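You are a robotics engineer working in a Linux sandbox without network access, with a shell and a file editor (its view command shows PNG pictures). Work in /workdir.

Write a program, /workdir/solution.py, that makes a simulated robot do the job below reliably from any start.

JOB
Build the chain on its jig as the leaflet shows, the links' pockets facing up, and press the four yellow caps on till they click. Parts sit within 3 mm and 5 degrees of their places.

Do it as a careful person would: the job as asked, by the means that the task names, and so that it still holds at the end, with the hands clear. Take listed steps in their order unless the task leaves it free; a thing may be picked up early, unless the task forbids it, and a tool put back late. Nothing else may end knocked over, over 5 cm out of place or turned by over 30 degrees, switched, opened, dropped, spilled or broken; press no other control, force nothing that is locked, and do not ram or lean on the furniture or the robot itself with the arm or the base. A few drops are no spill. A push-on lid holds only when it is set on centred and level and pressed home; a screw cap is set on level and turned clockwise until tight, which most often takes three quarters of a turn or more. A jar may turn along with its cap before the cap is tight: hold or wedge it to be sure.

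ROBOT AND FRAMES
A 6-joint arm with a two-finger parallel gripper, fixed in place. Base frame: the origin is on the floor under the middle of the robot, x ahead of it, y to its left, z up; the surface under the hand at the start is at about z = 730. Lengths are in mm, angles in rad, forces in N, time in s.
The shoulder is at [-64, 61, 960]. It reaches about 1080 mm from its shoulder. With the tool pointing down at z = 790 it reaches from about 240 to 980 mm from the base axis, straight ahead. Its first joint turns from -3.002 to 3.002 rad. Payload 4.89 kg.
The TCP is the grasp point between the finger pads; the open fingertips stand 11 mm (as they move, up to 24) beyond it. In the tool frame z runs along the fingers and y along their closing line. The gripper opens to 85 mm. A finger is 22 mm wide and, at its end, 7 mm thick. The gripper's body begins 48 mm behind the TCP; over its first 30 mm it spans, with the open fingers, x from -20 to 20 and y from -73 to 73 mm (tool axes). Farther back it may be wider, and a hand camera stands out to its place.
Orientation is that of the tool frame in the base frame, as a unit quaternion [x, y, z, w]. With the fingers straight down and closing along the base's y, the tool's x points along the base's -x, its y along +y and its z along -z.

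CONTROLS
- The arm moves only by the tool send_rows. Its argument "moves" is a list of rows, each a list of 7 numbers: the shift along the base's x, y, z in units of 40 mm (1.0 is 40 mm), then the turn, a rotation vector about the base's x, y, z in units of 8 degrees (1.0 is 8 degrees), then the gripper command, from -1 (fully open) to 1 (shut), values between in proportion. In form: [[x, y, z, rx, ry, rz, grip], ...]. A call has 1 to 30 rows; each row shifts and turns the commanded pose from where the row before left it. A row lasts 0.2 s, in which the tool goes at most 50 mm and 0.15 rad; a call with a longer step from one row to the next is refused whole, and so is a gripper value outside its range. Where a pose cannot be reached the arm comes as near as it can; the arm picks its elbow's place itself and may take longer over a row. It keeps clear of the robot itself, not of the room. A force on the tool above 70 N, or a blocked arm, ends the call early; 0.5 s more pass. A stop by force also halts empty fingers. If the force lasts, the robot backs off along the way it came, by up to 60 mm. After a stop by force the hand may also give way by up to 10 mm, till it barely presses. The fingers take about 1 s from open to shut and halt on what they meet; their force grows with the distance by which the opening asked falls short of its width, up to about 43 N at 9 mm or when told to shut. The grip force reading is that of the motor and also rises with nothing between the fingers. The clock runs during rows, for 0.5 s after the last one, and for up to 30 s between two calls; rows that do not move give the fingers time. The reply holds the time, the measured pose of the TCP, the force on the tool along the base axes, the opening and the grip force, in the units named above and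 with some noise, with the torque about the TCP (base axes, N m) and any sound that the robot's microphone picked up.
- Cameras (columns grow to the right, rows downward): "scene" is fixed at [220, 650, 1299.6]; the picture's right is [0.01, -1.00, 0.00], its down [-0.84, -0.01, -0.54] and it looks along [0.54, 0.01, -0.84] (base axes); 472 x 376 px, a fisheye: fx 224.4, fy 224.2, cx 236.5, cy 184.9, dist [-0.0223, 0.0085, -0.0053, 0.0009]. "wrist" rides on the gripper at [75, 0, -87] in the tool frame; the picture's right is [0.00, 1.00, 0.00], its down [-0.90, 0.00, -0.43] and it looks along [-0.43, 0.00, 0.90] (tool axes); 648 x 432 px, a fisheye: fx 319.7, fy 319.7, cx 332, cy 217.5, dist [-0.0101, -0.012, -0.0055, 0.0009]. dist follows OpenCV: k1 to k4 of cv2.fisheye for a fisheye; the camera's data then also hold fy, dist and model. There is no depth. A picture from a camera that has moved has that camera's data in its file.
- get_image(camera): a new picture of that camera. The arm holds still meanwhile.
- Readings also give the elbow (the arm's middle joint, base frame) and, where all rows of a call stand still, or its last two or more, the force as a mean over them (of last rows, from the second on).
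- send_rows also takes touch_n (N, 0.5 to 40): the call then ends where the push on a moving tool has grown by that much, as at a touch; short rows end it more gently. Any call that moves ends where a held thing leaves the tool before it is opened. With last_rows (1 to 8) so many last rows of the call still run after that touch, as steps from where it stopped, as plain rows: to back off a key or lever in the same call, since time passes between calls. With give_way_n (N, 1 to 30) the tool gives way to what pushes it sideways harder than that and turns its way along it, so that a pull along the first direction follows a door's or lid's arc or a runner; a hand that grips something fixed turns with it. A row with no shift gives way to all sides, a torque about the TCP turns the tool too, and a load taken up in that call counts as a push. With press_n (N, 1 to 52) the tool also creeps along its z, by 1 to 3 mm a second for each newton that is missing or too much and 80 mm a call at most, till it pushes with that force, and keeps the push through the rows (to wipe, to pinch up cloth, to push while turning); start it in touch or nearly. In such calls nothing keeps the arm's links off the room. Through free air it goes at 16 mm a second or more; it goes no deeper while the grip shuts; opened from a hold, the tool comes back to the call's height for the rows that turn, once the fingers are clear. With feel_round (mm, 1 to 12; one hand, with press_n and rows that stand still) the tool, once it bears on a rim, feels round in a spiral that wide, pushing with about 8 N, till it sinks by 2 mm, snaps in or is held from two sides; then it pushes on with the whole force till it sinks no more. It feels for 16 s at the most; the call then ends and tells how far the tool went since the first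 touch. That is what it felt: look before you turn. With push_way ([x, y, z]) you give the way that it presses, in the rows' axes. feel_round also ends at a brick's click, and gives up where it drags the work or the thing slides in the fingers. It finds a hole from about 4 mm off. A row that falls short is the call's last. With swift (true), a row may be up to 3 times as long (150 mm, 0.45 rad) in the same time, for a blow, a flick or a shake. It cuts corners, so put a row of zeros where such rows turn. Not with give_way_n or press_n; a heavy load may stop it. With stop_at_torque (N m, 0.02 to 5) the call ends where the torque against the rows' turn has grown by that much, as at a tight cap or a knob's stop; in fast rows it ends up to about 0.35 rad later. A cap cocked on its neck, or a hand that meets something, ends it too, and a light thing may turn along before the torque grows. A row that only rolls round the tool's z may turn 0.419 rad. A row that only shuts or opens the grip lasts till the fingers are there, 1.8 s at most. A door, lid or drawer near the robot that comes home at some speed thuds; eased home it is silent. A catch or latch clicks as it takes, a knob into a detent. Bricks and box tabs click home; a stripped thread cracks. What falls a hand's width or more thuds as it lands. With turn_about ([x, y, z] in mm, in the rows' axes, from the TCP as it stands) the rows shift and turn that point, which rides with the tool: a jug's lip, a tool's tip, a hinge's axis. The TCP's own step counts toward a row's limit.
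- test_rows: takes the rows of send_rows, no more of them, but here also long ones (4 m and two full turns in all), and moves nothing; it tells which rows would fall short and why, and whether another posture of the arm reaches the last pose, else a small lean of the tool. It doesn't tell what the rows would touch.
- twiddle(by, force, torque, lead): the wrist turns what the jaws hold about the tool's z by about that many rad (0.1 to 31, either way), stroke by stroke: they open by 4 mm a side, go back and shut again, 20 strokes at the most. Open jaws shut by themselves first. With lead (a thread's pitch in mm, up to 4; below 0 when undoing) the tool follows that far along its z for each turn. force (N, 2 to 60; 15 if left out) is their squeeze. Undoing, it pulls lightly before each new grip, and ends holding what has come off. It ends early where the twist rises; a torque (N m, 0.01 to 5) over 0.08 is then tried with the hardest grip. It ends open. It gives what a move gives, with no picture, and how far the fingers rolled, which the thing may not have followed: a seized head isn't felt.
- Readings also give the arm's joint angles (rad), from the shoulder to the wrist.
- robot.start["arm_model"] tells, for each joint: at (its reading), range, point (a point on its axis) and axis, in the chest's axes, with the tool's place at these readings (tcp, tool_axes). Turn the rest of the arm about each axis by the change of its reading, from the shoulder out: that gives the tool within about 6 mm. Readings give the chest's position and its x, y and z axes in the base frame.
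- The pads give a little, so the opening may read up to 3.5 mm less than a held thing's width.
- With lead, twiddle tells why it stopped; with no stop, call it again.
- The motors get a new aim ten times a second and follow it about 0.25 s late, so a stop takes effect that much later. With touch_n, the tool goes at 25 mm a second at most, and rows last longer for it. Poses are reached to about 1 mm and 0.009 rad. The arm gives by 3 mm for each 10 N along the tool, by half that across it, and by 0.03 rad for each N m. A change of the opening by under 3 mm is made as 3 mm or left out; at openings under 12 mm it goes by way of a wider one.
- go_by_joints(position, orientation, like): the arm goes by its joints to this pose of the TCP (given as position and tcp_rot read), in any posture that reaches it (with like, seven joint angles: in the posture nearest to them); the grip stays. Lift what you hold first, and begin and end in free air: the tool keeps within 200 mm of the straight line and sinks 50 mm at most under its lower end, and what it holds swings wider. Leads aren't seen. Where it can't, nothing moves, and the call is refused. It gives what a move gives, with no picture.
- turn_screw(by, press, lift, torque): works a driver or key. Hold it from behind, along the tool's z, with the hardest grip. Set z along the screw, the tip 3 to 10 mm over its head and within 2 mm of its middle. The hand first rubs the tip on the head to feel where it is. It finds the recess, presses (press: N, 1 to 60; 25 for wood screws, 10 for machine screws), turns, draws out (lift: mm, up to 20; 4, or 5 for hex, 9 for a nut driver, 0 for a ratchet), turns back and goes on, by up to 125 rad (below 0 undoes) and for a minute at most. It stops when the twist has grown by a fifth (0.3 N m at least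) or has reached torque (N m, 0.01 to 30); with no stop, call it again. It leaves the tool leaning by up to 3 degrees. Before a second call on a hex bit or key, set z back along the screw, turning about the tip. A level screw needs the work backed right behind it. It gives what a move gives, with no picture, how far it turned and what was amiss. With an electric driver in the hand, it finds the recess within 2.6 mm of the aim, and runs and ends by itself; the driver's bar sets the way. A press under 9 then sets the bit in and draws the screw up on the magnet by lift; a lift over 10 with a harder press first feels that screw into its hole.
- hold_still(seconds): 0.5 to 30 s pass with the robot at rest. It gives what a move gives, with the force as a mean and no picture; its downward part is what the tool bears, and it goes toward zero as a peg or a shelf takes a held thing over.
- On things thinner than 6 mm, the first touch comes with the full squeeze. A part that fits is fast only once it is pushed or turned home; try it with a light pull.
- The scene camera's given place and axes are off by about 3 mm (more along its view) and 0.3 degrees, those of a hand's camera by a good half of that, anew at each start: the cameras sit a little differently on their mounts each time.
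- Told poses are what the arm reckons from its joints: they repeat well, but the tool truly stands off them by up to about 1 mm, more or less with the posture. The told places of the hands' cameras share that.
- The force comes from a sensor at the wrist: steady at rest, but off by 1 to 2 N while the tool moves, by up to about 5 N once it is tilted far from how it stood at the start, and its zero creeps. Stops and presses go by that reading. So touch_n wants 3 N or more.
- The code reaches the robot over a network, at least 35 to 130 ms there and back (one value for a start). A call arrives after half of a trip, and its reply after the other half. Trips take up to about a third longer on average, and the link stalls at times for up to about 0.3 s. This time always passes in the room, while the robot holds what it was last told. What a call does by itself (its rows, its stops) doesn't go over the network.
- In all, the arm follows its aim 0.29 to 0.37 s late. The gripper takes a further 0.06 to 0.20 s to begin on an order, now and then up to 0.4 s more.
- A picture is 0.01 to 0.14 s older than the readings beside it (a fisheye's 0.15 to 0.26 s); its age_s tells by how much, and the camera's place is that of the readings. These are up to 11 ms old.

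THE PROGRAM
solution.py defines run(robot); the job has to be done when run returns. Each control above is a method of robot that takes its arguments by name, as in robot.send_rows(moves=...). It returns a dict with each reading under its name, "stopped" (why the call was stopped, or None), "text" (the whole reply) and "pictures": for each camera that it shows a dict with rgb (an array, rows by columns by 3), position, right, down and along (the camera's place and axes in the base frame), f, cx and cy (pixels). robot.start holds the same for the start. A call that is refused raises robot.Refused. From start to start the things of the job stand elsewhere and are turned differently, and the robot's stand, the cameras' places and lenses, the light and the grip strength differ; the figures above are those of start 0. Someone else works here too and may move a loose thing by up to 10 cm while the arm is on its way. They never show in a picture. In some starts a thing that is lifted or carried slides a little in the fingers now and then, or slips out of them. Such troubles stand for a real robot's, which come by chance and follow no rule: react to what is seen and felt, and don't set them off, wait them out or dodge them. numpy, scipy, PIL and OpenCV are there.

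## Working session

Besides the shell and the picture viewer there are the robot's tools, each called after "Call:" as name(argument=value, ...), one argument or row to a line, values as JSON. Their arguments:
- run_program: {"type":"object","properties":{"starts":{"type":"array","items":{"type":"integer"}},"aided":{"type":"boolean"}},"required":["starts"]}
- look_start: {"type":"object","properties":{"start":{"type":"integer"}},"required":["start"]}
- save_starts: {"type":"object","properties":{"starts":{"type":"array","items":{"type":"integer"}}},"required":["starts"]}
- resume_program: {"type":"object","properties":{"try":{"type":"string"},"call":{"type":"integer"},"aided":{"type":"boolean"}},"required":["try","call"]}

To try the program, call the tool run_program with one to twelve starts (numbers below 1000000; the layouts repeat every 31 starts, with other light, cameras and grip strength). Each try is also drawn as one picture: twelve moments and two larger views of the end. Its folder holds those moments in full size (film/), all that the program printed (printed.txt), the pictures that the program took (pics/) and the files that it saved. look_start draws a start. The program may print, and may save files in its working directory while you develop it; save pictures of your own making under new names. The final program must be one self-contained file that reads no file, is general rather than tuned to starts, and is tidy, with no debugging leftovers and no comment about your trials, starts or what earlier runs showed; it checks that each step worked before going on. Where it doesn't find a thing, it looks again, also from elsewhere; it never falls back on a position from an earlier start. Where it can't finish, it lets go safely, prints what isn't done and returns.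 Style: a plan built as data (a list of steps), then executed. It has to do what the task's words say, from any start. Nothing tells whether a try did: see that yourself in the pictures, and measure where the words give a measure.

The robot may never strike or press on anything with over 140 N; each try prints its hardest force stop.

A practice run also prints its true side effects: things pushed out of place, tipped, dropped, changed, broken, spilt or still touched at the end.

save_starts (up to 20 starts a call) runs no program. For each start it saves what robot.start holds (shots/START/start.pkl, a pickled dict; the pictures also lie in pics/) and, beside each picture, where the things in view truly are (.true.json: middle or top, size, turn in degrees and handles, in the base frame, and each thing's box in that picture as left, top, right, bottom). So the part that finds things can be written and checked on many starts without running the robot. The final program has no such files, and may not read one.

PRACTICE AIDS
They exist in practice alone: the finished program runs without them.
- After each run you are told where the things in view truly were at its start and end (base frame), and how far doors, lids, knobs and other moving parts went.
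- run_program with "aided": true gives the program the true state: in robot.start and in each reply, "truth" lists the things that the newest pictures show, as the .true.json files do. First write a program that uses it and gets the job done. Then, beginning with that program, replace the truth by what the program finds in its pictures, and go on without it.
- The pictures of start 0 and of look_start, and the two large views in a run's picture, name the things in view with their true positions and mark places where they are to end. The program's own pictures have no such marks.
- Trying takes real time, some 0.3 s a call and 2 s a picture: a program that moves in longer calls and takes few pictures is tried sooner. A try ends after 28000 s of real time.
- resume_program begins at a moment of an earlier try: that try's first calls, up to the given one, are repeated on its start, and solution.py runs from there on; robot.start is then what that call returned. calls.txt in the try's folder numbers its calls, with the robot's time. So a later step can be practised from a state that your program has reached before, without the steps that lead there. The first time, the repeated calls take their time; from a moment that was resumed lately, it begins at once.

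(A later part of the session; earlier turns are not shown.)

```bash
cd /workdir && cat build.sh && wc -l src/*.py && cat src/1_kit.py
```

```text
#!/bin/bash
# build.sh [extra files] : final solution = src/[0-9]_*.py ; extras are appended (dev only)
cd /workdir; cat src/[0-9]_*.py > sol.py; cat sol.py "$@" > solution.py; python3 -m py_compile solution.py
  221 src/1_kit.py
  210 src/2_vision.py
  236 src/3_find.py
  148 src/4_arm.py
  147 src/5_plan.py
  388 src/6_job.py
 1350 total
"""Build the link chain on its jig, guided by the hand camera and the wrist's force sensor."""

from collections import Counter
from contextlib import suppress
from dataclasses import dataclass
from itertools import islice, product

import cv2
import numpy as np
from scipy.spatial.transform import Rotation

# ---------------------------------------------------------------------------------------------
# Geometry (mm). The jig's frame lies in the middle of its top: x along the row of sockets,
# y towards the leaflet, z up.
# ---------------------------------------------------------------------------------------------

X, Y, Z = np.eye(3)
TABLE_Z, JIG_HEIGHT, BOARD_HEIGHT = 730.0, 24.0, 12.0
BOARD, TABLE = -JIG_HEIGHT, -JIG_HEIGHT - BOARD_HEIGHT
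SOCKETS, SOCKET_DEPTH = (-102.0, -34.0, 34.0, 102.0), 8.0
HOLDERS = [(x, -25.0) for x in (200.0, 255.0, -200.0, -255.0)]
PIN_LENGTH, LAYER = 65.0, 16.0
PIN_TOP = PIN_LENGTH - SOCKET_DEPTH
MAX_OPENING = 85.0


def unit(v):
    v = np.asarray(v, float)
    return v / (np.linalg.norm(v, axis=-1, keepdims=True) + 1e-12)


def turn(axis, degrees):
    return Rotation.from_rotvec(unit(axis) * np.radians(degrees)).as_matrix()


def angle(a, b):
    return np.degrees(np.arccos(np.clip(unit(a) @ unit(b), -1, 1)))


def heading(degrees):
    a = np.radians(degrees)
    return np.stack([np.cos(a), np.sin(a), 0 * a], -1)


def bearing(direction):
    return np.degrees(np.arctan2(direction[1], direction[0]))


def axes_from(z, x):
    """The rotation with this z axis whose x axis is nearest to x."""
    z = unit(z)
    if abs(unit(x) @ z) > 0.999:
        x = np.roll(z, 1) * [1, -1, 1]
    x = unit(x - z * (z @ x))
    return np.array([x, np.cross(z, x), z]).T


def shortest_turn(a, b):
    """The least rotation that takes direction a to direction b."""
    return turn(np.cross(a, b), angle(a, b))


@dataclass(frozen=True)
class Pose:
    R: np.ndarray
    t: np.ndarray

    def __call__(self, points):
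        return np.asarray(points, float) @ self.R.T + self.t

    def __mul__(self, other):
        return Pose(self.R @ other.R, self(other.t))

    def local(self, points):
        return (np.asarray(points, float) - self.t) @ self.R

    def inverse(self):
        return Pose(self.R.T, -self.t @ self.R)

    def moved(self, shift):
        return Pose(self.R, self.t + shift)

    def nudged(self, step):
        """Shifted by step[:3] and turned by step[3:] (rad), both in its own axes."""
        return self * Pose(Rotation.from_rotvec(step[3:]).as_matrix(), np.array(step[:3]))

    @property
    def up(self):
        return self.R[:, 2]


def at(x=0.0, y=0.0, z=0.0):
    return Pose(np.eye(3), np.array([x, y, z], float))


def ring(radius, z, count=28, x=0.0):
    a = np.linspace(0, 2 * np.pi, count, endpoint=False)
    return np.stack([x + radius * np.cos(a), radius * np.sin(a), np.full(count, z)], 1)


def lathe(*profile):
    return np.concatenate([ring(radius, z) for radius, z in profile])


def grid(lo, hi, step):
    """Points that fill a box."""
    sides = [np.linspace(a, b, int(np.ceil((b - a) / step)) + 1) for a, b in zip(lo, hi)]
    return np.stack(np.meshgrid(*sides), -1).reshape(-1, 3)


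def corners(lo, hi):
    return np.array(list(product(*zip(lo, hi))), float)


def border(x, y, z, step=6.0):
    """Points round a rectangle, counter-clockwise."""
    ends = np.array([(x, -y, z), (x, y, z), (-x, y, z), (-x, -y, z), (x, -y, z)])
    return np.concatenate([np.linspace(a, b, int(np.linalg.norm(b - a) / step) + 2)[1:-1] for a, b in zip(ends, ends[1:])])


@dataclass(frozen=True)
class Box:
    pose: Pose
    half: np.ndarray


def box(lo, hi, frame=at()):
    return Box(frame * at(*(np.add(lo, hi) / 2)), abs(np.subtract(hi, lo)) / 2)


@dataclass(frozen=True)
class Mark:
    """A closed, counter-clockwise outline on a flat face of a solid; `dark` if its inside is darker."""
    points: np.ndarray
    facing: float
    dark: bool = False
    solid: int = 0


@dataclass(frozen=True, eq=False)
class Shape:
    """A part in its own frame: origin in its middle, z up as built, a link's length along x.
    `rests` are the directions that can point up, each with the quarter turns to set it right."""
    name: str
    colour: str
    half: np.ndarray
    solids: list
    marks: list
    rests: tuple = ((Z, 0),)
    round: bool = True

    @property
    def corners(self):
        return np.concatenate(self.solids)


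@dataclass(eq=False)
class Part:
    shape: Shape
    pose: Pose

    @property
    def boxes(self):
        return [box(solid.min(0), solid.max(0), self.pose) for solid in self.shape.solids]


def make_link(colour):
    half = np.array([50.0, 16.0, 8.0])
    pocket = np.concatenate([ring(6.0, 8.0, 16, 14.0)[np.r_[12:16, 0:5]], np.linspace((10, 6, 8), (-10, 6, 8), 6),
                             ring(6.0, 8.0, 16, -14.0)[4:13], np.linspace((-10, -6, 8), (10, -6, 8), 6)])
    marks = [Mark(border(50, 16, 8 * side), side) for side in (1, -1)] + [Mark(pocket, 1)]
    marks += [Mark(ring(4.0, 8.0 * side, 20, x), side, dark=True) for side in (1, -1) for x in (-34, 34)]
    return Shape(f"{colour} link", colour, half, [corners(-half, half)], marks, ((Z, 0), (X, 1), (-Z, 2), (Y, 2)), round=False)


BLUE_LINK, RED_LINK = make_link("blue"), make_link("red")
ROLLER = Shape("roller", "yellow", np.array([14.0, 14.0, 8.0]),
               [lathe((13.3, -8), (14, -7.3), (14, 7.3), (13.3, 8))],
               [Mark(ring(r, z * side), side, dark) for side in (1, -1) for r, z, dark in ((13.65, 7.65, False), (4.2, 7.8, True))],
               ((Z, 0), (X, 1)))
CAP = Shape("cap", "yellow", np.array([9.0, 9.0, 7.0]),
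            [lathe((8.5, -7), (9, -6.5), (9, 5.5), (7.5, 7))],
            [Mark(ring(9, 5.5), 1), Mark(ring(8.7, -6.8), -1), Mark(ring(4.0, -7, 16), -1, dark=True)],
            ((Z, 0), (X, 1), (-Z, 2)))
PIN_LYING = unit([1.0, 0.0, -0.078])
PIN = Shape("pin", "grey", np.array([8.0, 8.0, PIN_LENGTH / 2]),
            [lathe((8, -32.5), (8, -26.5)), lathe((3.5, -26.5), (3.5, 31), (2.6, 32.5))],
            [Mark(ring(8, -26.5), 1), Mark(ring(8, -32.5), -1), Mark(ring(2.6, 32.5, 14), 1, solid=1)],
            ((Z, 0), (PIN_LYING, 1)))
JIG = Shape("jig", "grey", np.array([140.0, 35.0, 0.0]), [corners((-140, -35, 0), (140, 35, 0))],
            [Mark(ring(8.6, -0.3, 40, x), 1, dark=True) for x in SOCKETS], round=False)

# What parts can lie on, and what else stands in the hand's way.
FLOORS = [box((-2000, -2000, -300), (2000, 2000, TABLE)), box((-400, -65, TABLE), (400, 255, BOARD)),
          box((-140, -35, BOARD), (140, 35, 0))]
LEAFLET_FOOT = 260.0
LEAFLET = box((-235, 0, 0), (235, 60, 300), Pose(turn(X, -25), np.array([0.0, LEAFLET_FOOT, TABLE])))
TRAYS = [box((side * 184, -43, BOARD), (side * 271, -7, BOARD + 6.5)) for side in (1, -1)]
BRACKETS = [box((side * 118, -44, BOARD), (side * 149, 44, BOARD + 16)) for side in (1, -1)]
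PEGS = [box((side * 330, -30, BOARD), (side * 340, -20, BOARD + 16)) for side in (1, -1)]
FIXTURES = [LEAFLET, *BRACKETS, *PEGS] + [Box(floor.pose.moved(-3 * Z), floor.half) for floor in FLOORS[2:] + TRAYS]

CAMERA = Pose(axes_from([-0.43, 0.0, 0.9028], Y), np.array([75.0, 0.0, -87.0]))


def fingertip(opening):
    """How far the fingertips stand beyond the TCP: they swing on an arc."""
    return 24.0 - 57.15 + np.sqrt(57.15 ** 2 - (opening / 2 - 6.2) ** 2)


def fingers(opening):
    """Boxes in the tool's frame round the two fingers: the pads first, then their linkage."""
    y, tip = opening / 2, fingertip(opening)
    spans = [(11, y, y + 7.5, tip - 38, tip), (11, y + 7, y + 14.5, tip - 38, tip - 5.5),
             (14, y + 2, y + 33, tip - 52, tip - 29), (20, 0.5 * y + 3, max(y + 30, 63), -60, tip - 46)]
    return [box((-x, side * y0, z0), (x, side * y1, z1)) for x, y0, y1, z0, z1 in spans for side in (1, -1)]


PALM = box((-13, -40, -60), (13, 40, -48))
BODY = [box((-20, -73, -78), (20, 73, -48)), box((-45, -73, -150), (45, 73, -78)),
        box((20, -30, -125), (100, 30, -68)), box((-55, -55, -300), (55, 55, -150))]
```

```bash
cd /workdir && cat src/2_vision.py
```

```text
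# ---------------------------------------------------------------------------------------------
# Pictures
# ---------------------------------------------------------------------------------------------

class View:
    """A picture of the hand camera. `mount` is the camera's pose on the tool, `white` its colour cast."""

    def __init__(self, picture, position, hand, mount=CAMERA, white=(0.0, 0.0)):
        self.image = cv2.GaussianBlur(np.asarray(picture["rgb"], np.float32), (0, 0), 0.6)
        self.focal = np.array([picture["f"], picture.get("fy", picture["f"])], float)
        self.middle = np.array([picture["cx"], picture["cy"]], float)
        self.dist = np.array(picture.get("dist", [0.0] * 4), float)
        self.tool = Pose(axes_from(picture["along"], np.array(picture["right"], float)) @ CAMERA.R.T, np.array(position, float))
        self.camera = self.tool * mount
        logs = np.log(self.image + 6.0)
        self.redness = a = logs[..., 0] - logs[..., 1] - np.float32(white[0])
        self.warmth = b = logs[..., 1] - logs[..., 2] - np.float32(white[1])
        self.masks = {"blue": (b < -0.34) & (a < -0.1), "red": (a > 0.65) & (b < 0.5),
                      "yellow": (b > 0.4) & (a > 0.05) & (a + b > 0.64) & (a < 0.65)}
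        self.light = self.image.mean(2)
        self.clear = self._unobstructed(hand)

    def _unobstructed(self, hand):
        """The pixels inside the lens's circle that the hand's boxes don't cover."""
        rows, cols = np.indices(self.light.shape)
        clear = (np.hypot((cols - self.middle[0]) / self.focal[0], (rows - self.middle[1]) / self.focal[1]) < 0.98).astype(np.uint8)
        for piece in hand:
            cv2.fillConvexPoly(clear, self.hull((self.tool * piece.pose)(grid(-piece.half, piece.half, 12.0))), 0)
        return cv2.erode(clear, np.ones((5, 5), np.uint8), borderValue=0)

    def hull(self, points):
        return cv2.convexHull(np.round(self.project(points)).astype(np.int32))

    def _bend(self, off_axis):
        return 1 + np.polyval(np.r_[self.dist[::-1], 0], off_axis ** 2)

    def project(self, points):
        q = self.camera.local(points)
        radius = np.hypot(q[..., 0], q[..., 1]) + 1e-9
        off_axis = np.minimum(np.arctan2(radius, q[..., 2]), 1.6)
        return q[..., :2] * (off_axis * self._bend(off_axis) / radius)[..., None] * self.focal + self.middle

    def sample(self, layer, pixels, mode=cv2.INTER_LINEAR):
        pixels = np.asarray(pixels, np.float32)
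        flat = pixels.reshape(-1, pixels.shape[-2] if pixels.ndim > 1 else 1, 2)
        return cv2.remap(layer, flat, None, mode).reshape(pixels.shape[:-1] + layer.shape[2:])

    def at(self, layer, points):
        return self.sample(layer, self.project(points), cv2.INTER_NEAREST)

    def colour_mask(self, colour, without=()):
        mask = self.masks[colour].astype(np.uint8) & self.clear
        for part in without:
            cv2.fillConvexPoly(mask, self.hull(part.pose(part.shape.corners * (1 + 1.5 / part.shape.half))), 0)
        return mask


# ---------------------------------------------------------------------------------------------
# Fitting a part's outlines to the edges in pictures
# ---------------------------------------------------------------------------------------------

def silhouettes(shape, eye):
    """For each convex piece of a shape seen from eye: its outline's corners, and their 2-D places."""
    axes = axes_from(-eye, X)

    def flatten(points):
        q = (points - eye) @ axes
        return q[:, :2] / q[:, 2:] * np.linalg.norm(eye)

    hulls = [solid[cv2.convexHull(flatten(solid).astype(np.float32), returnPoints=False)[:, 0]] for solid in shape.solids]
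    return hulls, flatten


def depth_inside(polygon, points):
    """How far 2-D points lie inside a convex, counter-clockwise polygon."""
    along = unit(np.roll(polygon, -1, 0) - polygon)
    offset = points[:, None] - polygon
    return (along[:, 0] * offset[..., 1] - along[:, 1] * offset[..., 0]).min(1)


def outlines(shape, eye, spacing=2.0):
    """Visible outline points in the part's frame, each with a direction out of its outline and
    whether its inside is a dark hole."""
    hulls, flatten = silhouettes(shape, eye)
    flat = [flatten(hull) for hull in hulls]
    points, outward, dark = [], [], []
    for i, hull in enumerate(hulls):
        closed = np.r_[hull, hull[:1]]
        run = np.r_[0, np.cumsum(np.linalg.norm(np.diff(flatten(closed), axis=0), axis=1))]
        where = np.arange(spacing / 2, run[-1], spacing)
        p = np.stack([np.interp(where, run, c) for c in closed.T], 1)
        normal = unit(np.cross(np.diff(closed, axis=0)[np.searchsorted(run, where) - 1], p - eye))
        for j, other in enumerate(flat):
            if j != i:
                free = depth_inside(other, flatten(p)) < -0.3 if len(p) else []
                p, normal = p[free], normal[free]
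        points.append(p), outward.append(normal), dark.append(np.zeros(len(p), bool))
    for mark in shape.marks:
        if mark.facing * unit(eye - mark.points.mean(0))[2] < 0.2:
            continue
        p = mark.points
        normal = unit(np.cross(np.roll(p, -1, 0) - np.roll(p, 1, 0), p - eye)) * -mark.facing
        keep = depth_inside(flat[mark.solid], flatten(p)) > 1.2
        for other in flat[mark.solid + 1:] if mark.facing > 0 else []:
            keep &= depth_inside(other, flatten(p)) < -0.3
        points.append(p[keep]), outward.append(normal[keep]), dark.append(np.full(keep.sum(), mark.dark))
    return np.concatenate(points), np.concatenate(outward), np.concatenate(dark)


def find_edges(view, points, outward, dark, reach, hue_weight):
    """Search across an outline for edges. Gives each edge's normal, offset and contrast; the
    contrast is NaN where the outline can't be seen."""
    pixels = view.project(points)
    normals = unit(view.project(points + 0.2 * outward) - pixels)
    steps = np.arange(-reach - 1.5, reach + 1.51, 0.5)
    lines = pixels[:, None] + steps[:, None] * normals[:, None]
    profile = view.sample(view.image, lines, cv2.INTER_CUBIC)
    clear = view.sample(view.clear, lines, cv2.INTER_NEAREST) > 0
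    change = profile[:, 4:] - profile[:, :-4]
    grey = change.mean(2)
    slope = np.sqrt(grey ** 2 + hue_weight * ((change - grey[..., None]) ** 2).sum(2))
    slope = np.where(dark[:, None], np.maximum(grey, 0), slope) * clear[:, 2:-2]
    contrast = slope / (0.5 * (profile[:, 4:] + profile[:, :-4]).mean(2) + 25.0)
    peak = (slope[:, 1:-1] >= slope[:, :-2]) & (slope[:, 1:-1] > slope[:, 2:]) & clear[:, 2:-4] & clear[:, 4:-2]
    merit = np.sqrt(contrast[:, 1:-1]) * peak * np.exp(-0.5 * (steps[3:-3] / reach) ** 2)
    i, k = np.arange(len(points)), merit.argmax(1) + 1
    before, top, after = slope[i, k - 1], slope[i, k], slope[i, k + 1]
    offset = steps[k + 2] + np.clip(0.25 * (before - after) / np.minimum(before - 2 * top + after, -1e-6), -0.25, 0.25)
    strength = np.where(clear[:, len(steps) // 2], contrast[i, k] * (merit[i, k - 1] > 0), np.nan)
    return normals, offset, strength


def trust(strength):
    return np.clip((np.nan_to_num(strength) - 0.035) / 0.1, 0, 1)


def edges_of(shape, pose, view, reach):
    """A part's outline points, and the edges that a view shows near them."""
    points, outward, dark = outlines(shape, pose.local(view.camera.t))
    hue_weight = 6.0 if shape is PIN else 1.5  # the shine on steel makes false edges, but only grey ones
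    return points, *find_edges(view, pose(points), outward @ pose.R.T, dark, reach, hue_weight)


def settle(shape, place, slack, views, reaches):
    """The step for which the outlines at place(step, view) lie on the views' edges. `slack` is how
    large the step is expected to be, in sets of three shifts (mm) and three turns (degrees)."""
    units = np.tile([1.0] * 3 + [np.radians(1)] * 3, len(slack) // 6)
    slack = np.maximum(slack, 1e-3) * units
    step, probes = np.zeros(len(slack)), np.diag(0.1 * units)
    for reach in reaches:
        rows, misses, weights = [], [], []
        for view in views:
            pose = place(step, view)
            points, normals, offset, strength = edges_of(shape, pose, view, reach)
            pixels = view.project(np.array([place(step + probe, view)(points) for probe in probes]))
            rows.append(((pixels - view.project(pose(points))) * normals).sum(2).T / probes.diagonal())
            misses.append(offset), weights.append(trust(strength))
        rows, misses, weights = np.concatenate(rows), np.concatenate(misses), np.concatenate(weights)
        change, noise = np.zeros(len(slack)), max(0.35 * reach, 0.6)
        for _ in range(4):
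            w = weights / (1 + ((misses - rows @ change) / noise) ** 2) / (2 * noise) ** 2
            change = np.linalg.solve(rows.T @ (rows * w[:, None]) + np.diag(slack ** -2.0), rows.T @ (w * misses) - step / slack ** 2)
        step = step + change
    return step


def refine(shape, pose, views, slack, reaches):
    """Move a pose till the part's outlines lie on the views' edges; `slack` is in the part's axes."""
    slack = np.array(slack, float) * [1, 1, 1, 1, 1, not shape.round]
    return pose.nudged(settle(shape, lambda step, view: pose.nudged(step), slack, views, reaches))


def hits(part, views):
    """The part's visible outline points, and for each, from 0 to 1, how well it lies on an edge."""
    points, _, offset, strength = map(np.concatenate, zip(*[edges_of(part.shape, part.pose, view, 2.0) for view in views]))
    seen = ~np.isnan(strength)
    return points[seen], (trust(strength) * np.exp(-0.5 * (offset / 0.9) ** 2))[seen]


def merit(part, views):
    return (hits(part, views)[1] - 0.35).sum()


def support(part, views):
    """The share of the outlines that lies on edges; of a pin, that of its head or shaft, if less."""
    points, found = hits(part, views)
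    head = np.hypot(points[:, 0], points[:, 1]) > 5
    return min(piece.sum() / max(len(piece), 15) for piece in ([found[head], found[~head]] if part.shape is PIN else [found]))


def agreement(part, view):
    """Like support, but without the sides of a pin's shaft, which look the same wherever it has slid."""
    points, found = hits(part, [view])
    shaft = (part.shape is PIN) & (np.hypot(points[:, 0], points[:, 1]) < 5) & (points[:, 2] < 31)
    return found[~shaft].sum() / max((~shaft).sum(), 15)


def tint(part, views, others=()):
    """The share of the part's place in the pictures that has its colour, not owed to other parts."""
    coloured = seen = 0
    for view in views:
        place = cv2.fillConvexPoly(np.zeros_like(view.clear), view.hull(part.pose(0.9 * part.shape.corners)), 1) & view.clear
        coloured, seen = coloured + (place & view.colour_mask(part.shape.colour, others)).sum(), seen + place.sum()
    return coloured / max(seen, 20)


def shown(part, views, others=()):
    return support(part, views) > 0.45 and (part.shape is PIN or tint(part, views, others) > 0.4)
```

```bash
cd /workdir && cat src/3_find.py src/4_arm.py
```

```text
# ---------------------------------------------------------------------------------------------
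# Finding the jig and the loose parts
# ---------------------------------------------------------------------------------------------

def sheet_of_points(lo, hi, step):
    x, y = np.meshgrid(np.arange(lo[0], hi[0] + 0.01, step), np.arange(lo[1], hi[1] + 0.01, step))
    return np.stack([x, y, np.zeros_like(x)], -1)


def floor_under(points, floors=FLOORS):
    """The height of the topmost floor under points, all in the jig's frame."""
    height = np.full(np.shape(points)[:-1], TABLE)
    for floor in floors:
        inside = (abs(floor.pose.local(points))[..., :2] <= floor.half[:2]).all(-1)
        height = np.maximum(height, np.where(inside, floor.pose.t[2] + floor.half[2], TABLE))
    return height


@dataclass
class Ground:
    """What loose parts can lie on: the jig's pose, and floors in its frame."""
    jig: Pose
    floors: list

    def under(self, points):
        return self.jig.t[2] + floor_under(self.jig.local(points), self.floors)


def off_the_leaflet(points):
    return (abs(points[..., 0]) > LEAFLET.half[0]) | (points[..., 1] < LEAFLET_FOOT)


def find_jig(view):
    """The jig is a grey bar near one edge of the wooden board. Gives its pose, or None."""
    template = (floor_under(sheet_of_points((-175, -100), (175, 100), 5.0)) == BOARD).astype(np.float32)
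    points = sheet_of_points((-700, -700), (700, 700), 5.0)
    wood = np.clip(view.warmth / 0.2, 0, 1) * view.clear
    grain = (np.indices(points.shape[:2]).sum(0) % 2).astype(np.float32) / 3  # keeps blank areas from matching
    matches = []
    for yaw in range(0, 360, 5):
        frame = Pose(turn(Z, yaw), np.r_[view.camera.t[:2], TABLE_Z - TABLE])
        scores = cv2.matchTemplate(view.at(wood, frame(points)) + grain, template, cv2.TM_CCOEFF_NORMED)
        _, score, _, (col, row) = cv2.minMaxLoc(scores)
        matches.append((score, frame * at(*(points[row, col] + (175, 100, 0)))))
    poses = [refine(JIG, pose, [view], (8, 8, 0, 0, 0, 4), (10, 8, 6, 4, 2)) for _, pose in sorted(matches, key=lambda m: -m[0])[:6]]
    pose = max(poses, key=lambda pose: support(Part(JIG, pose), [view]))
    if support(Part(JIG, pose), [view]) < 0.65 or not view.at(view.clear, pose(JIG.corners)).all():
        return None
    beside = sheet_of_points((-200, 80), (200, 160), 10.0)
    return max((pose, Pose(pose.R @ turn(Z, 180), pose.t)), key=lambda pose: view.at(wood, pose(beside)).mean())


def calibrate(jig, views):
    """Fit the jig's pose and the camera's mount to views from several sides; the jig's grey gives
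    the colour cast."""
    def place(step, view):
        return view.camera * view.camera.nudged(step[6:]).inverse() * jig.nudged(step[:6])

    step = settle(JIG, place, (4, 4, 0.3, 0, 0, 1) + (2, 2, 2, 0.2, 0.2, 0.2), views, (10, 6, 4, 3, 2, 2))
    top = jig(sheet_of_points((-130, 15), (130, 28), 4.0))
    casts = [np.stack([view.at(view.redness, top), view.at(view.warmth, top)], -1)[view.at(view.clear, top) > 0] for view in views]
    return jig.nudged(step[:6]), CAMERA.nudged(step[6:]), np.median(np.concatenate(casts), 0)


def resting(shape, up, yaw, place, ground):
    """The pose of a part that rests over `place`, on its middle or both ends, with `up` pointing up."""
    R = turn(Z, yaw) @ axes_from(up, X if abs(up[0]) < 0.5 else Z).T
    floor = max(ground.under(place), ground.under(place + np.outer((-0.7, 0.7), shape.half[0] * R[:, 0])).min())
    return Pose(R, np.r_[place[:2], floor - (shape.corners @ R.T)[:, 2].min()])


def rest_of(shape, pose):
    """The resting direction that a part is nearest to, its quarter turns from right, and its tilt."""
    up = standard(shape, pose).R[2]
    direction, turns = min(shape.rests, key=lambda rest: angle(rest[0], up))
    return direction, turns, angle(direction, up)


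def standard(shape, pose):
    """Of the poses that look alike, the one whose z, or else x or y, points upwards."""
    if shape.round:
        return Pose(axes_from(-pose.up if shape is ROLLER and pose.up[2] < 0 else pose.up, Z if abs(pose.up[2]) < 0.99 else X), pose.t)
    return Pose(pose.R @ turn(Z, 180), pose.t) if pose.R[2, 0] + pose.R[2, 1] < 0 else pose


def plausible(part, views, ground, others=()):
    points = part.pose(0.8 * part.shape.solids[-1])
    return (points[:, 2] > ground.under(points) - 2).all() and shown(part, views, others)


def lay(shape, up, yaw, place, views, ground, reaches):
    """Fit a part that rests on the floor with its direction `up` pointing up."""
    upright = abs(np.round(up))
    return Part(shape, refine(shape, resting(shape, up, yaw, place, ground), views, np.r_[6 * (1 - upright), 15 * upright], reaches))


def best_fit(flat, leaning, views, ground, others=()):
    """The best of several fits, or None. A part is taken to lie flat unless leaning fits clearly better."""
    fits = [(merit(part, views) * bonus, part) for parts, bonus in ((flat, 1.15), (leaning, 1.0)) for part in parts
            if plausible(part, views, ground, others)]
    if not fits:
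        return None
    part = max(fits, key=lambda fit: fit[0])[1]
    return Part(part.shape, standard(part.shape, part.pose))


def fit_part(shapes, place, yaw, views, ground, others=()):
    """The coloured part that best explains the pictures round a place, or None."""
    flat, leaning = [], []
    for shape in shapes:
        for up, _ in shape.rests:
            if shape.round:
                yaws = [0] if abs(up[2]) > 0.9 else range(0, 180 if shape is ROLLER else 360, 45)
            else:
                yaws = range(0, 180, 45) if up[0] else [yaw]
            flat += [lay(shape, up, y, place, views, ground, (8, 4, 2)) for y in yaws]
        if shape is ROLLER:
            leaning += [Part(shape, Pose(turn(heading(y), 35), place)) for y in range(0, 360, 60)]
        elif not shape.round:
            leaning += [Part(shape, Pose(turn(Z, yaw) @ turn(axis, 14), place)) for axis in (X, -X, Y, -Y)]
    flat.sort(key=lambda part: -merit(part, views))
    leaning = [Part(part.shape, refine(part.shape, part.pose, views, (5, 5, 5, 10, 10, 10), (8, 5, 3, 2))) for part in leaning + flat[:2]]
    return best_fit(flat, leaning, views, ground, others)


def find_parts(colour, views, ground, lo, hi, known=()):
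    """The parts of a colour in a stretch of the jig's frame, but for those that are known."""
    step, shapes = 2.0, [shape for shape in (BLUE_LINK, RED_LINK, ROLLER, CAP) if shape.colour == colour]
    points = sheet_of_points(lo, hi, step)
    points[..., 2] = cv2.GaussianBlur(floor_under(points, ground.floors), (0, 0), 3) + 8
    untried, points = off_the_leaflet(points), ground.jig(points)
    pixels = [view.project(points) for view in views]
    voters = np.maximum(sum(view.sample(view.clear, p, cv2.INTER_NEAREST) for view, p in zip(views, pixels)), 1)
    patch = sheet_of_points((-60, -60), (60, 60), step) @ ground.jig.R.T
    if shapes[0].round:
        kernels = {0: np.exp(-0.5 * (patch ** 2).sum(-1) / 6.0 ** 2)}
    else:
        kernels = {yaw: np.exp(-((patch @ turn(Z, yaw) / shapes[0].half) ** 4).sum(-1)) for yaw in range(0, 180, 10)}
    found = []
    for _ in range(12):
        others = [part for part in [*known, *found] if part.shape.colour == colour]
        votes = sum(view.sample(view.colour_mask(colour, others), p, cv2.INTER_NEAREST) for view, p in zip(views, pixels))
        votes = np.float32(untried * (votes / voters) ** 2)
        peaks = {yaw: cv2.minMaxLoc(cv2.filter2D(votes, -1, k / k.sum(), borderType=cv2.BORDER_CONSTANT))[1::2] for yaw, k in kernels.items()}
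        yaw = max(peaks, key=peaks.get)
        strength, (col, row) = peaks[yaw]
        if strength < 0.1:
            break
        untried &= np.linalg.norm(points - points[row, col], axis=-1) > 1.3 * shapes[0].half[1]
        if part := fit_part(shapes, points[row, col], yaw, views, ground, others):
            found.append(part)
    return found


def best_pin(guesses, views):
    pins = [Part(PIN, refine(PIN, guess, views, (3, 3, 3, 5, 5, 0), (3, 2, 2))) for guess in guesses]
    return max(pins, key=lambda pin: merit(pin, views))


def fit_pin(pose, views, ground):
    """The pin near a pose, or None. A lying one is tried from all round, with the head at either end."""
    pin = best_pin([pose], views)
    if pose.up[2] < 0.9:
        starts = product((0, -4, 4), (0, -3, 3), (0, -6, 6), (0, 180))
        pin = best_pin([pose.nudged([x, y, z, np.radians(end), 0, 0]) for x, y, z, end in starts], views)
        starts = product((0, -2, 2), (0, -3, 3), (0, -4, 4), (0, -4, 4))
        pin = best_pin([pin.pose.nudged([x, 0, z, *np.radians([swing, tilt, 0])]) for x, z, swing, tilt in starts], views)
        pose = pin.pose
    return best_fit([lay(PIN, rest_of(PIN, pose)[0], bearing(pose.up), pose.t, views, ground, (3, 2))], [pin], views, ground)


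def edge_field(view, points):
    """A plan view of the edges of uncoloured things, as unit vectors at twice their angle, so that
    the sign of the contrast doesn't matter. A third layer tells where the view is clear."""
    pixels = view.project(points)
    logs = np.log(view.sample(view.image, pixels) + 25)
    dx, dy = (cv2.Sobel(logs, -1, *order) for order in ((1, 0), (0, 1)))
    coloured = cv2.dilate(np.uint8(sum(view.masks.values())), np.ones((5, 5)))
    clear, coloured = (view.sample(layer, pixels, cv2.INTER_NEAREST) > 0 for layer in (view.clear, coloured))
    edges = (cv2.Canny(np.int16(1000 * dx), np.int16(1000 * dy), 150, 300, L2gradient=True) > 0) & clear & ~coloured
    return np.dstack([unit(np.dstack([(dx ** 2 - dy ** 2).sum(2), 2 * (dx * dy).sum(2)])) * edges[..., None], clear])


def pin_matches(field, step, R):
    """How well a pin's outline fits each place of an edge field. Lines that run on beyond the pin's
    ends count against it."""
    points, outward, _ = outlines(PIN, 1000 * R[2], 1.0)
    weights = np.where(abs(outward[:, 2]) > 0.7, 2.0, 1.0)
    if R[2, 2] < 0.5:
        beyond = np.array([(0, y, z) for y in (-3.5, 3.5) for z in np.r_[-60:-36, 37:61]])
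        points, outward, weights = np.r_[points, beyond], np.r_[outward, 0 * beyond + Y], np.r_[weights, [-1] * len(beyond)]
    margin = int(64 / step)
    (col, row), (x, y) = np.round(R[:2] @ points.T / step).astype(int) + margin, R[:2] @ outward.T
    template = np.zeros((2 * margin + 1, 2 * margin + 1, 2), np.float32)
    np.add.at(template, (row, col), unit(np.c_[x ** 2 - y ** 2, 2 * x * y]) * weights[:, None])
    return cv2.matchTemplate(cv2.copyMakeBorder(field, *[margin] * 4, cv2.BORDER_CONSTANT), template, cv2.TM_CCORR)


def pin_guesses(views, ground, lo, hi):
    """Poses in which a pin may stand or lie, the best first. Steel has no colour of its own, so
    outlines are matched."""
    step, pins = 1.5, []
    points = sheet_of_points(lo, hi, step)
    points[..., 2] = cv2.GaussianBlur(floor_under(points, ground.floors + TRAYS), (0, 0), 6) + 5.5
    votes = sum(edge_field(view, ground.jig(points)) for view in views) * off_the_leaflet(points)[..., None]
    field = cv2.GaussianBlur(np.float32(votes[..., :2] / np.maximum(votes[..., 2:], 2)), (0, 0), 0.7)
    lying = [turn(Z, yaw) @ axes_from(PIN_LYING, Z).T for yaw in range(0, 360, 9)]
    for turns, lift in (([np.eye(3)], PIN.half[2] - 5.5), (lying, 0.0)):
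        scores = np.array([pin_matches(field, step, R) for R in turns])
        best = scores.max(0)
        for _ in range(40):
            col, row = cv2.minMaxLoc(best)[3]
            pins.append(best_pin([ground.jig * Pose(turns[scores[:, row, col].argmax()], points[row, col] + lift * Z)], views))
            cv2.circle(best, (col, row), 4, 0, -1)
    for pin in sorted(pins, key=lambda pin: -np.append(hits(pin, views)[1], [0] * 15).mean()):
        yield pin.pose


def find_pins(views, ground, lo, hi, known, likely, count):
    """Pins other than the known ones: at the likely poses, and if these give fewer than `count`,
    all over a stretch of the jig's frame."""
    pins, axis = [], np.linspace(-30 * Z, 30 * Z, 21)

    def new(pose):
        lines = [other.pose(axis) for other in [*known, *pins] if other.shape is PIN]
        return all(np.linalg.norm(line[:, None] - pose(axis), axis=-1).min() > 7 for line in lines)

    for guesses in (likely, pin_guesses(views, ground, lo, hi)):
        for guess in islice(filter(new, guesses), count + 4):
            if (pin := fit_pin(guess, views, ground)) and new(pin.pose):
                pins.append(pin)
        if len(pins) >= count:
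            break
    return sorted(pins, key=lambda pin: -support(pin, views))


# ---------------------------------------------------------------------------------------------
# The arm
# ---------------------------------------------------------------------------------------------

SHOULDER, WRIST_OFFSET, WRIST_LINK, HAND_LENGTH = np.array([60.0, 0.0, 960.0]), 134.0, 100.0, 242.0
REACH, ROLL_LIMIT = 810.0, 168.0
SAFE_Z = TABLE_Z - TABLE + PIN_TOP + 20


class Setback(Exception):
    """Something didn't go as planned; the step can be tried again."""


def wrist_of(position, pointing):
    """The axis of the wrist's middle joint, and the forearm's end as seen from the shoulder."""
    wrist = position - HAND_LENGTH * pointing - SHOULDER
    x, y = wrist[..., 0], wrist[..., 1]
    across = heading(np.degrees(np.arctan2(y, x) + np.arccos(np.minimum(WRIST_OFFSET / np.hypot(x, y), 1))))
    axis = unit(np.cross(pointing, across))
    return axis, wrist - WRIST_LINK * axis - WRIST_OFFSET * across


def roll_of(pose):
    """The angle of the last joint."""
    axis = wrist_of(pose.t, pose.up)[0] @ pose.R
    return np.degrees(np.arctan2(axis[..., 1], -axis[..., 0]))


def with_roll(position, pointing, roll):
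    return Pose(axes_from(pointing, -wrist_of(position, pointing)[0]) @ turn(Z, roll), position)


def reachable(pose):
    forearm = wrist_of(pose.t, pose.up)[1]
    stretch = np.linalg.norm(forearm, axis=-1)
    return (230 < stretch) & (stretch < REACH) & (SHOULDER[2] + forearm[..., 2] > SAFE_Z + 15) & (abs(roll_of(pose)) < ROLL_LIMIT)


def drawn_in(pose):
    """The pose, shifted towards the robot if it is out of reach."""
    forearm = wrist_of(pose.t, pose.up)[1]
    return pose.moved(-unit(forearm * [1, 1, 0]) * max(0.0, 1.05 * (np.linalg.norm(forearm) - REACH)))


def sweep(a, b):
    """Poses from a to b, along which the last joint stays in its range."""
    rolls = roll_of(a), roll_of(b)
    count = 1 + int(max(np.linalg.norm(b.t - a.t) / 38, (angle(a.up, b.up) + np.degrees(np.linalg.norm(spin(a.R, b.R)))) / 14,
                        abs(rolls[1] - rolls[0]) / 7))
    return [with_roll(a.t + (b.t - a.t) * s, unit(a.up + (b.up - a.up) * s), np.interp(s, (0, 1), rolls))
            for s in np.linspace(0, 1, count + 1)[1:]]


def spin(R_from, R_to):
    return Rotation.from_matrix(R_to @ R_from.T).as_rotvec()


def backed(pose, distance):
    return pose.moved(-distance * pose.up)


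def box_corners(boxes):
    return np.concatenate([piece.pose(corners(-piece.half, piece.half)) for piece in boxes])


def gaps(R, places, boxes, obstacles):
    """For boxes that lie along the axes R, put at each place: at least how far they stay from the
    obstacles, by the test of separating axes."""
    theirs = np.array([thing.pose.R.T for thing in obstacles])
    ours = np.broadcast_to(R.T, theirs.shape)
    axes = unit(np.concatenate([theirs, ours, np.cross(theirs[:, :, None], ours[:, None]).reshape(-1, 9, 3)], 1))
    middles = np.einsum("jak,jk->ja", axes, [thing.pose.t for thing in obstacles])
    extents = np.einsum("jak,jk->ja", abs(axes @ theirs.transpose(0, 2, 1)), [thing.half for thing in obstacles])
    offsets = axes @ R @ np.array([piece.pose.t for piece in boxes]).T - middles[..., None]
    extents = abs(axes @ R) @ np.array([piece.half for piece in boxes]).T + extents[..., None]
    apart = abs(np.einsum("jak,nk->nja", axes, np.atleast_2d(places))[..., None] + offsets) - extents
    return apart.max(2).min((1, 2))


class Arm:
    """Moves the tool and takes pictures. `held` is the part in the fingers, in the tool's frame."""

    def __init__(self, robot):
        self.robot, self.held, self.command, self.clicked = robot, None, -1.0, False
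        self.mount, self.white = CAMERA, (0.0, 0.0)
        self._read(robot.start)

    def _read(self, reply):
        self.pose = Pose(Rotation.from_quat(reply["tcp_rot"]).as_matrix(), np.array(reply["position"], float))
        self.opening = float(np.clip(reply["grip_width"], 0, MAX_OPENING))
        self.stopped = reply.get("stopped")
        self.clicked |= any(sound in str(reply.get("heard")) for sound in ("snap", "click"))

    def rows(self, shift=(0, 0, 0), rotation=(0, 0, 0)):
        count = 1 + int(max(np.linalg.norm(shift) / 45, np.linalg.norm(rotation) / 0.14))
        return [[*(np.divide(shift, 40 * count).tolist()), *((np.degrees(rotation) / (8 * count)).tolist()), self.command]] * count

    def send(self, rows, **options):
        """Run rows; gives whether something stopped them."""
        for first in range(0, len(rows), 30):
            try:
                self._read(self.robot.send_rows(moves=rows[first:first + 30], **options))
            except self.robot.Refused as refusal:
                raise Setback(f"a move was refused: {refusal}") from refusal
            if self.stopped:
                break
        if self.held and self.opening < 0.5 * self.held.shape.half[1:].min():
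            name, self.held = self.held.shape.name, None
            raise Setback(f"the {name} slipped out of the fingers")
        return bool(self.stopped)

    def follow(self, poses):
        """Pass through poses in free air."""
        rows = [row for a, b in zip([self.pose] + poses, poses) for row in self.rows(b.t - a.t, spin(a.R, b.R))]
        if self.send(rows + self.rows()):
            raise Setback(f"the arm was stopped: {self.stopped}")

    def align(self, goal):
        """Take out what the last move missed; the arm moves in steps of 1 mm and half a degree."""
        for _ in range(4):
            rotation = np.radians(np.round(np.degrees(spin(self.pose.R, goal.R)) * 1.6) / 2)
            work = self.held.pose.t if self.held else np.zeros(3)
            shift = np.round(0.9 * (goal(work) - self.pose(work) - np.cross(rotation, self.pose.R @ work)))
            if not shift.any() and not rotation.any():
                break
            self.send(self.rows(shift, rotation) + self.rows())

    def advance(self, shift, force):
        """Move straight till the push has grown by a force; gives whether it did."""
        return self.send(self.rows(shift), touch_n=force)

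    def press(self, force):
        self.send(self.rows() * 20, press_n=force)

    def grip(self, opening):
        self.command = float(np.clip(1 - 2 * opening / MAX_OPENING, -1, 1))
        self.send(self.rows() * 2)

    def raised(self, pose):
        """The pose, lifted till the hand and its load clear everything on the board."""
        points = box_corners(fingers(self.opening) + BODY + (self.held.boxes if self.held else []))
        return drawn_in(pose.moved(Z * max(0.0, SAFE_Z - pose(points)[:, 2].min())))

    def look(self):
        picture = self.robot.get_image(camera="wrist")["pictures"]["wrist"]
        return View(picture, self.pose.t, [PALM] + ([] if self.held else fingers(self.opening)), self.mount, self.white)
```

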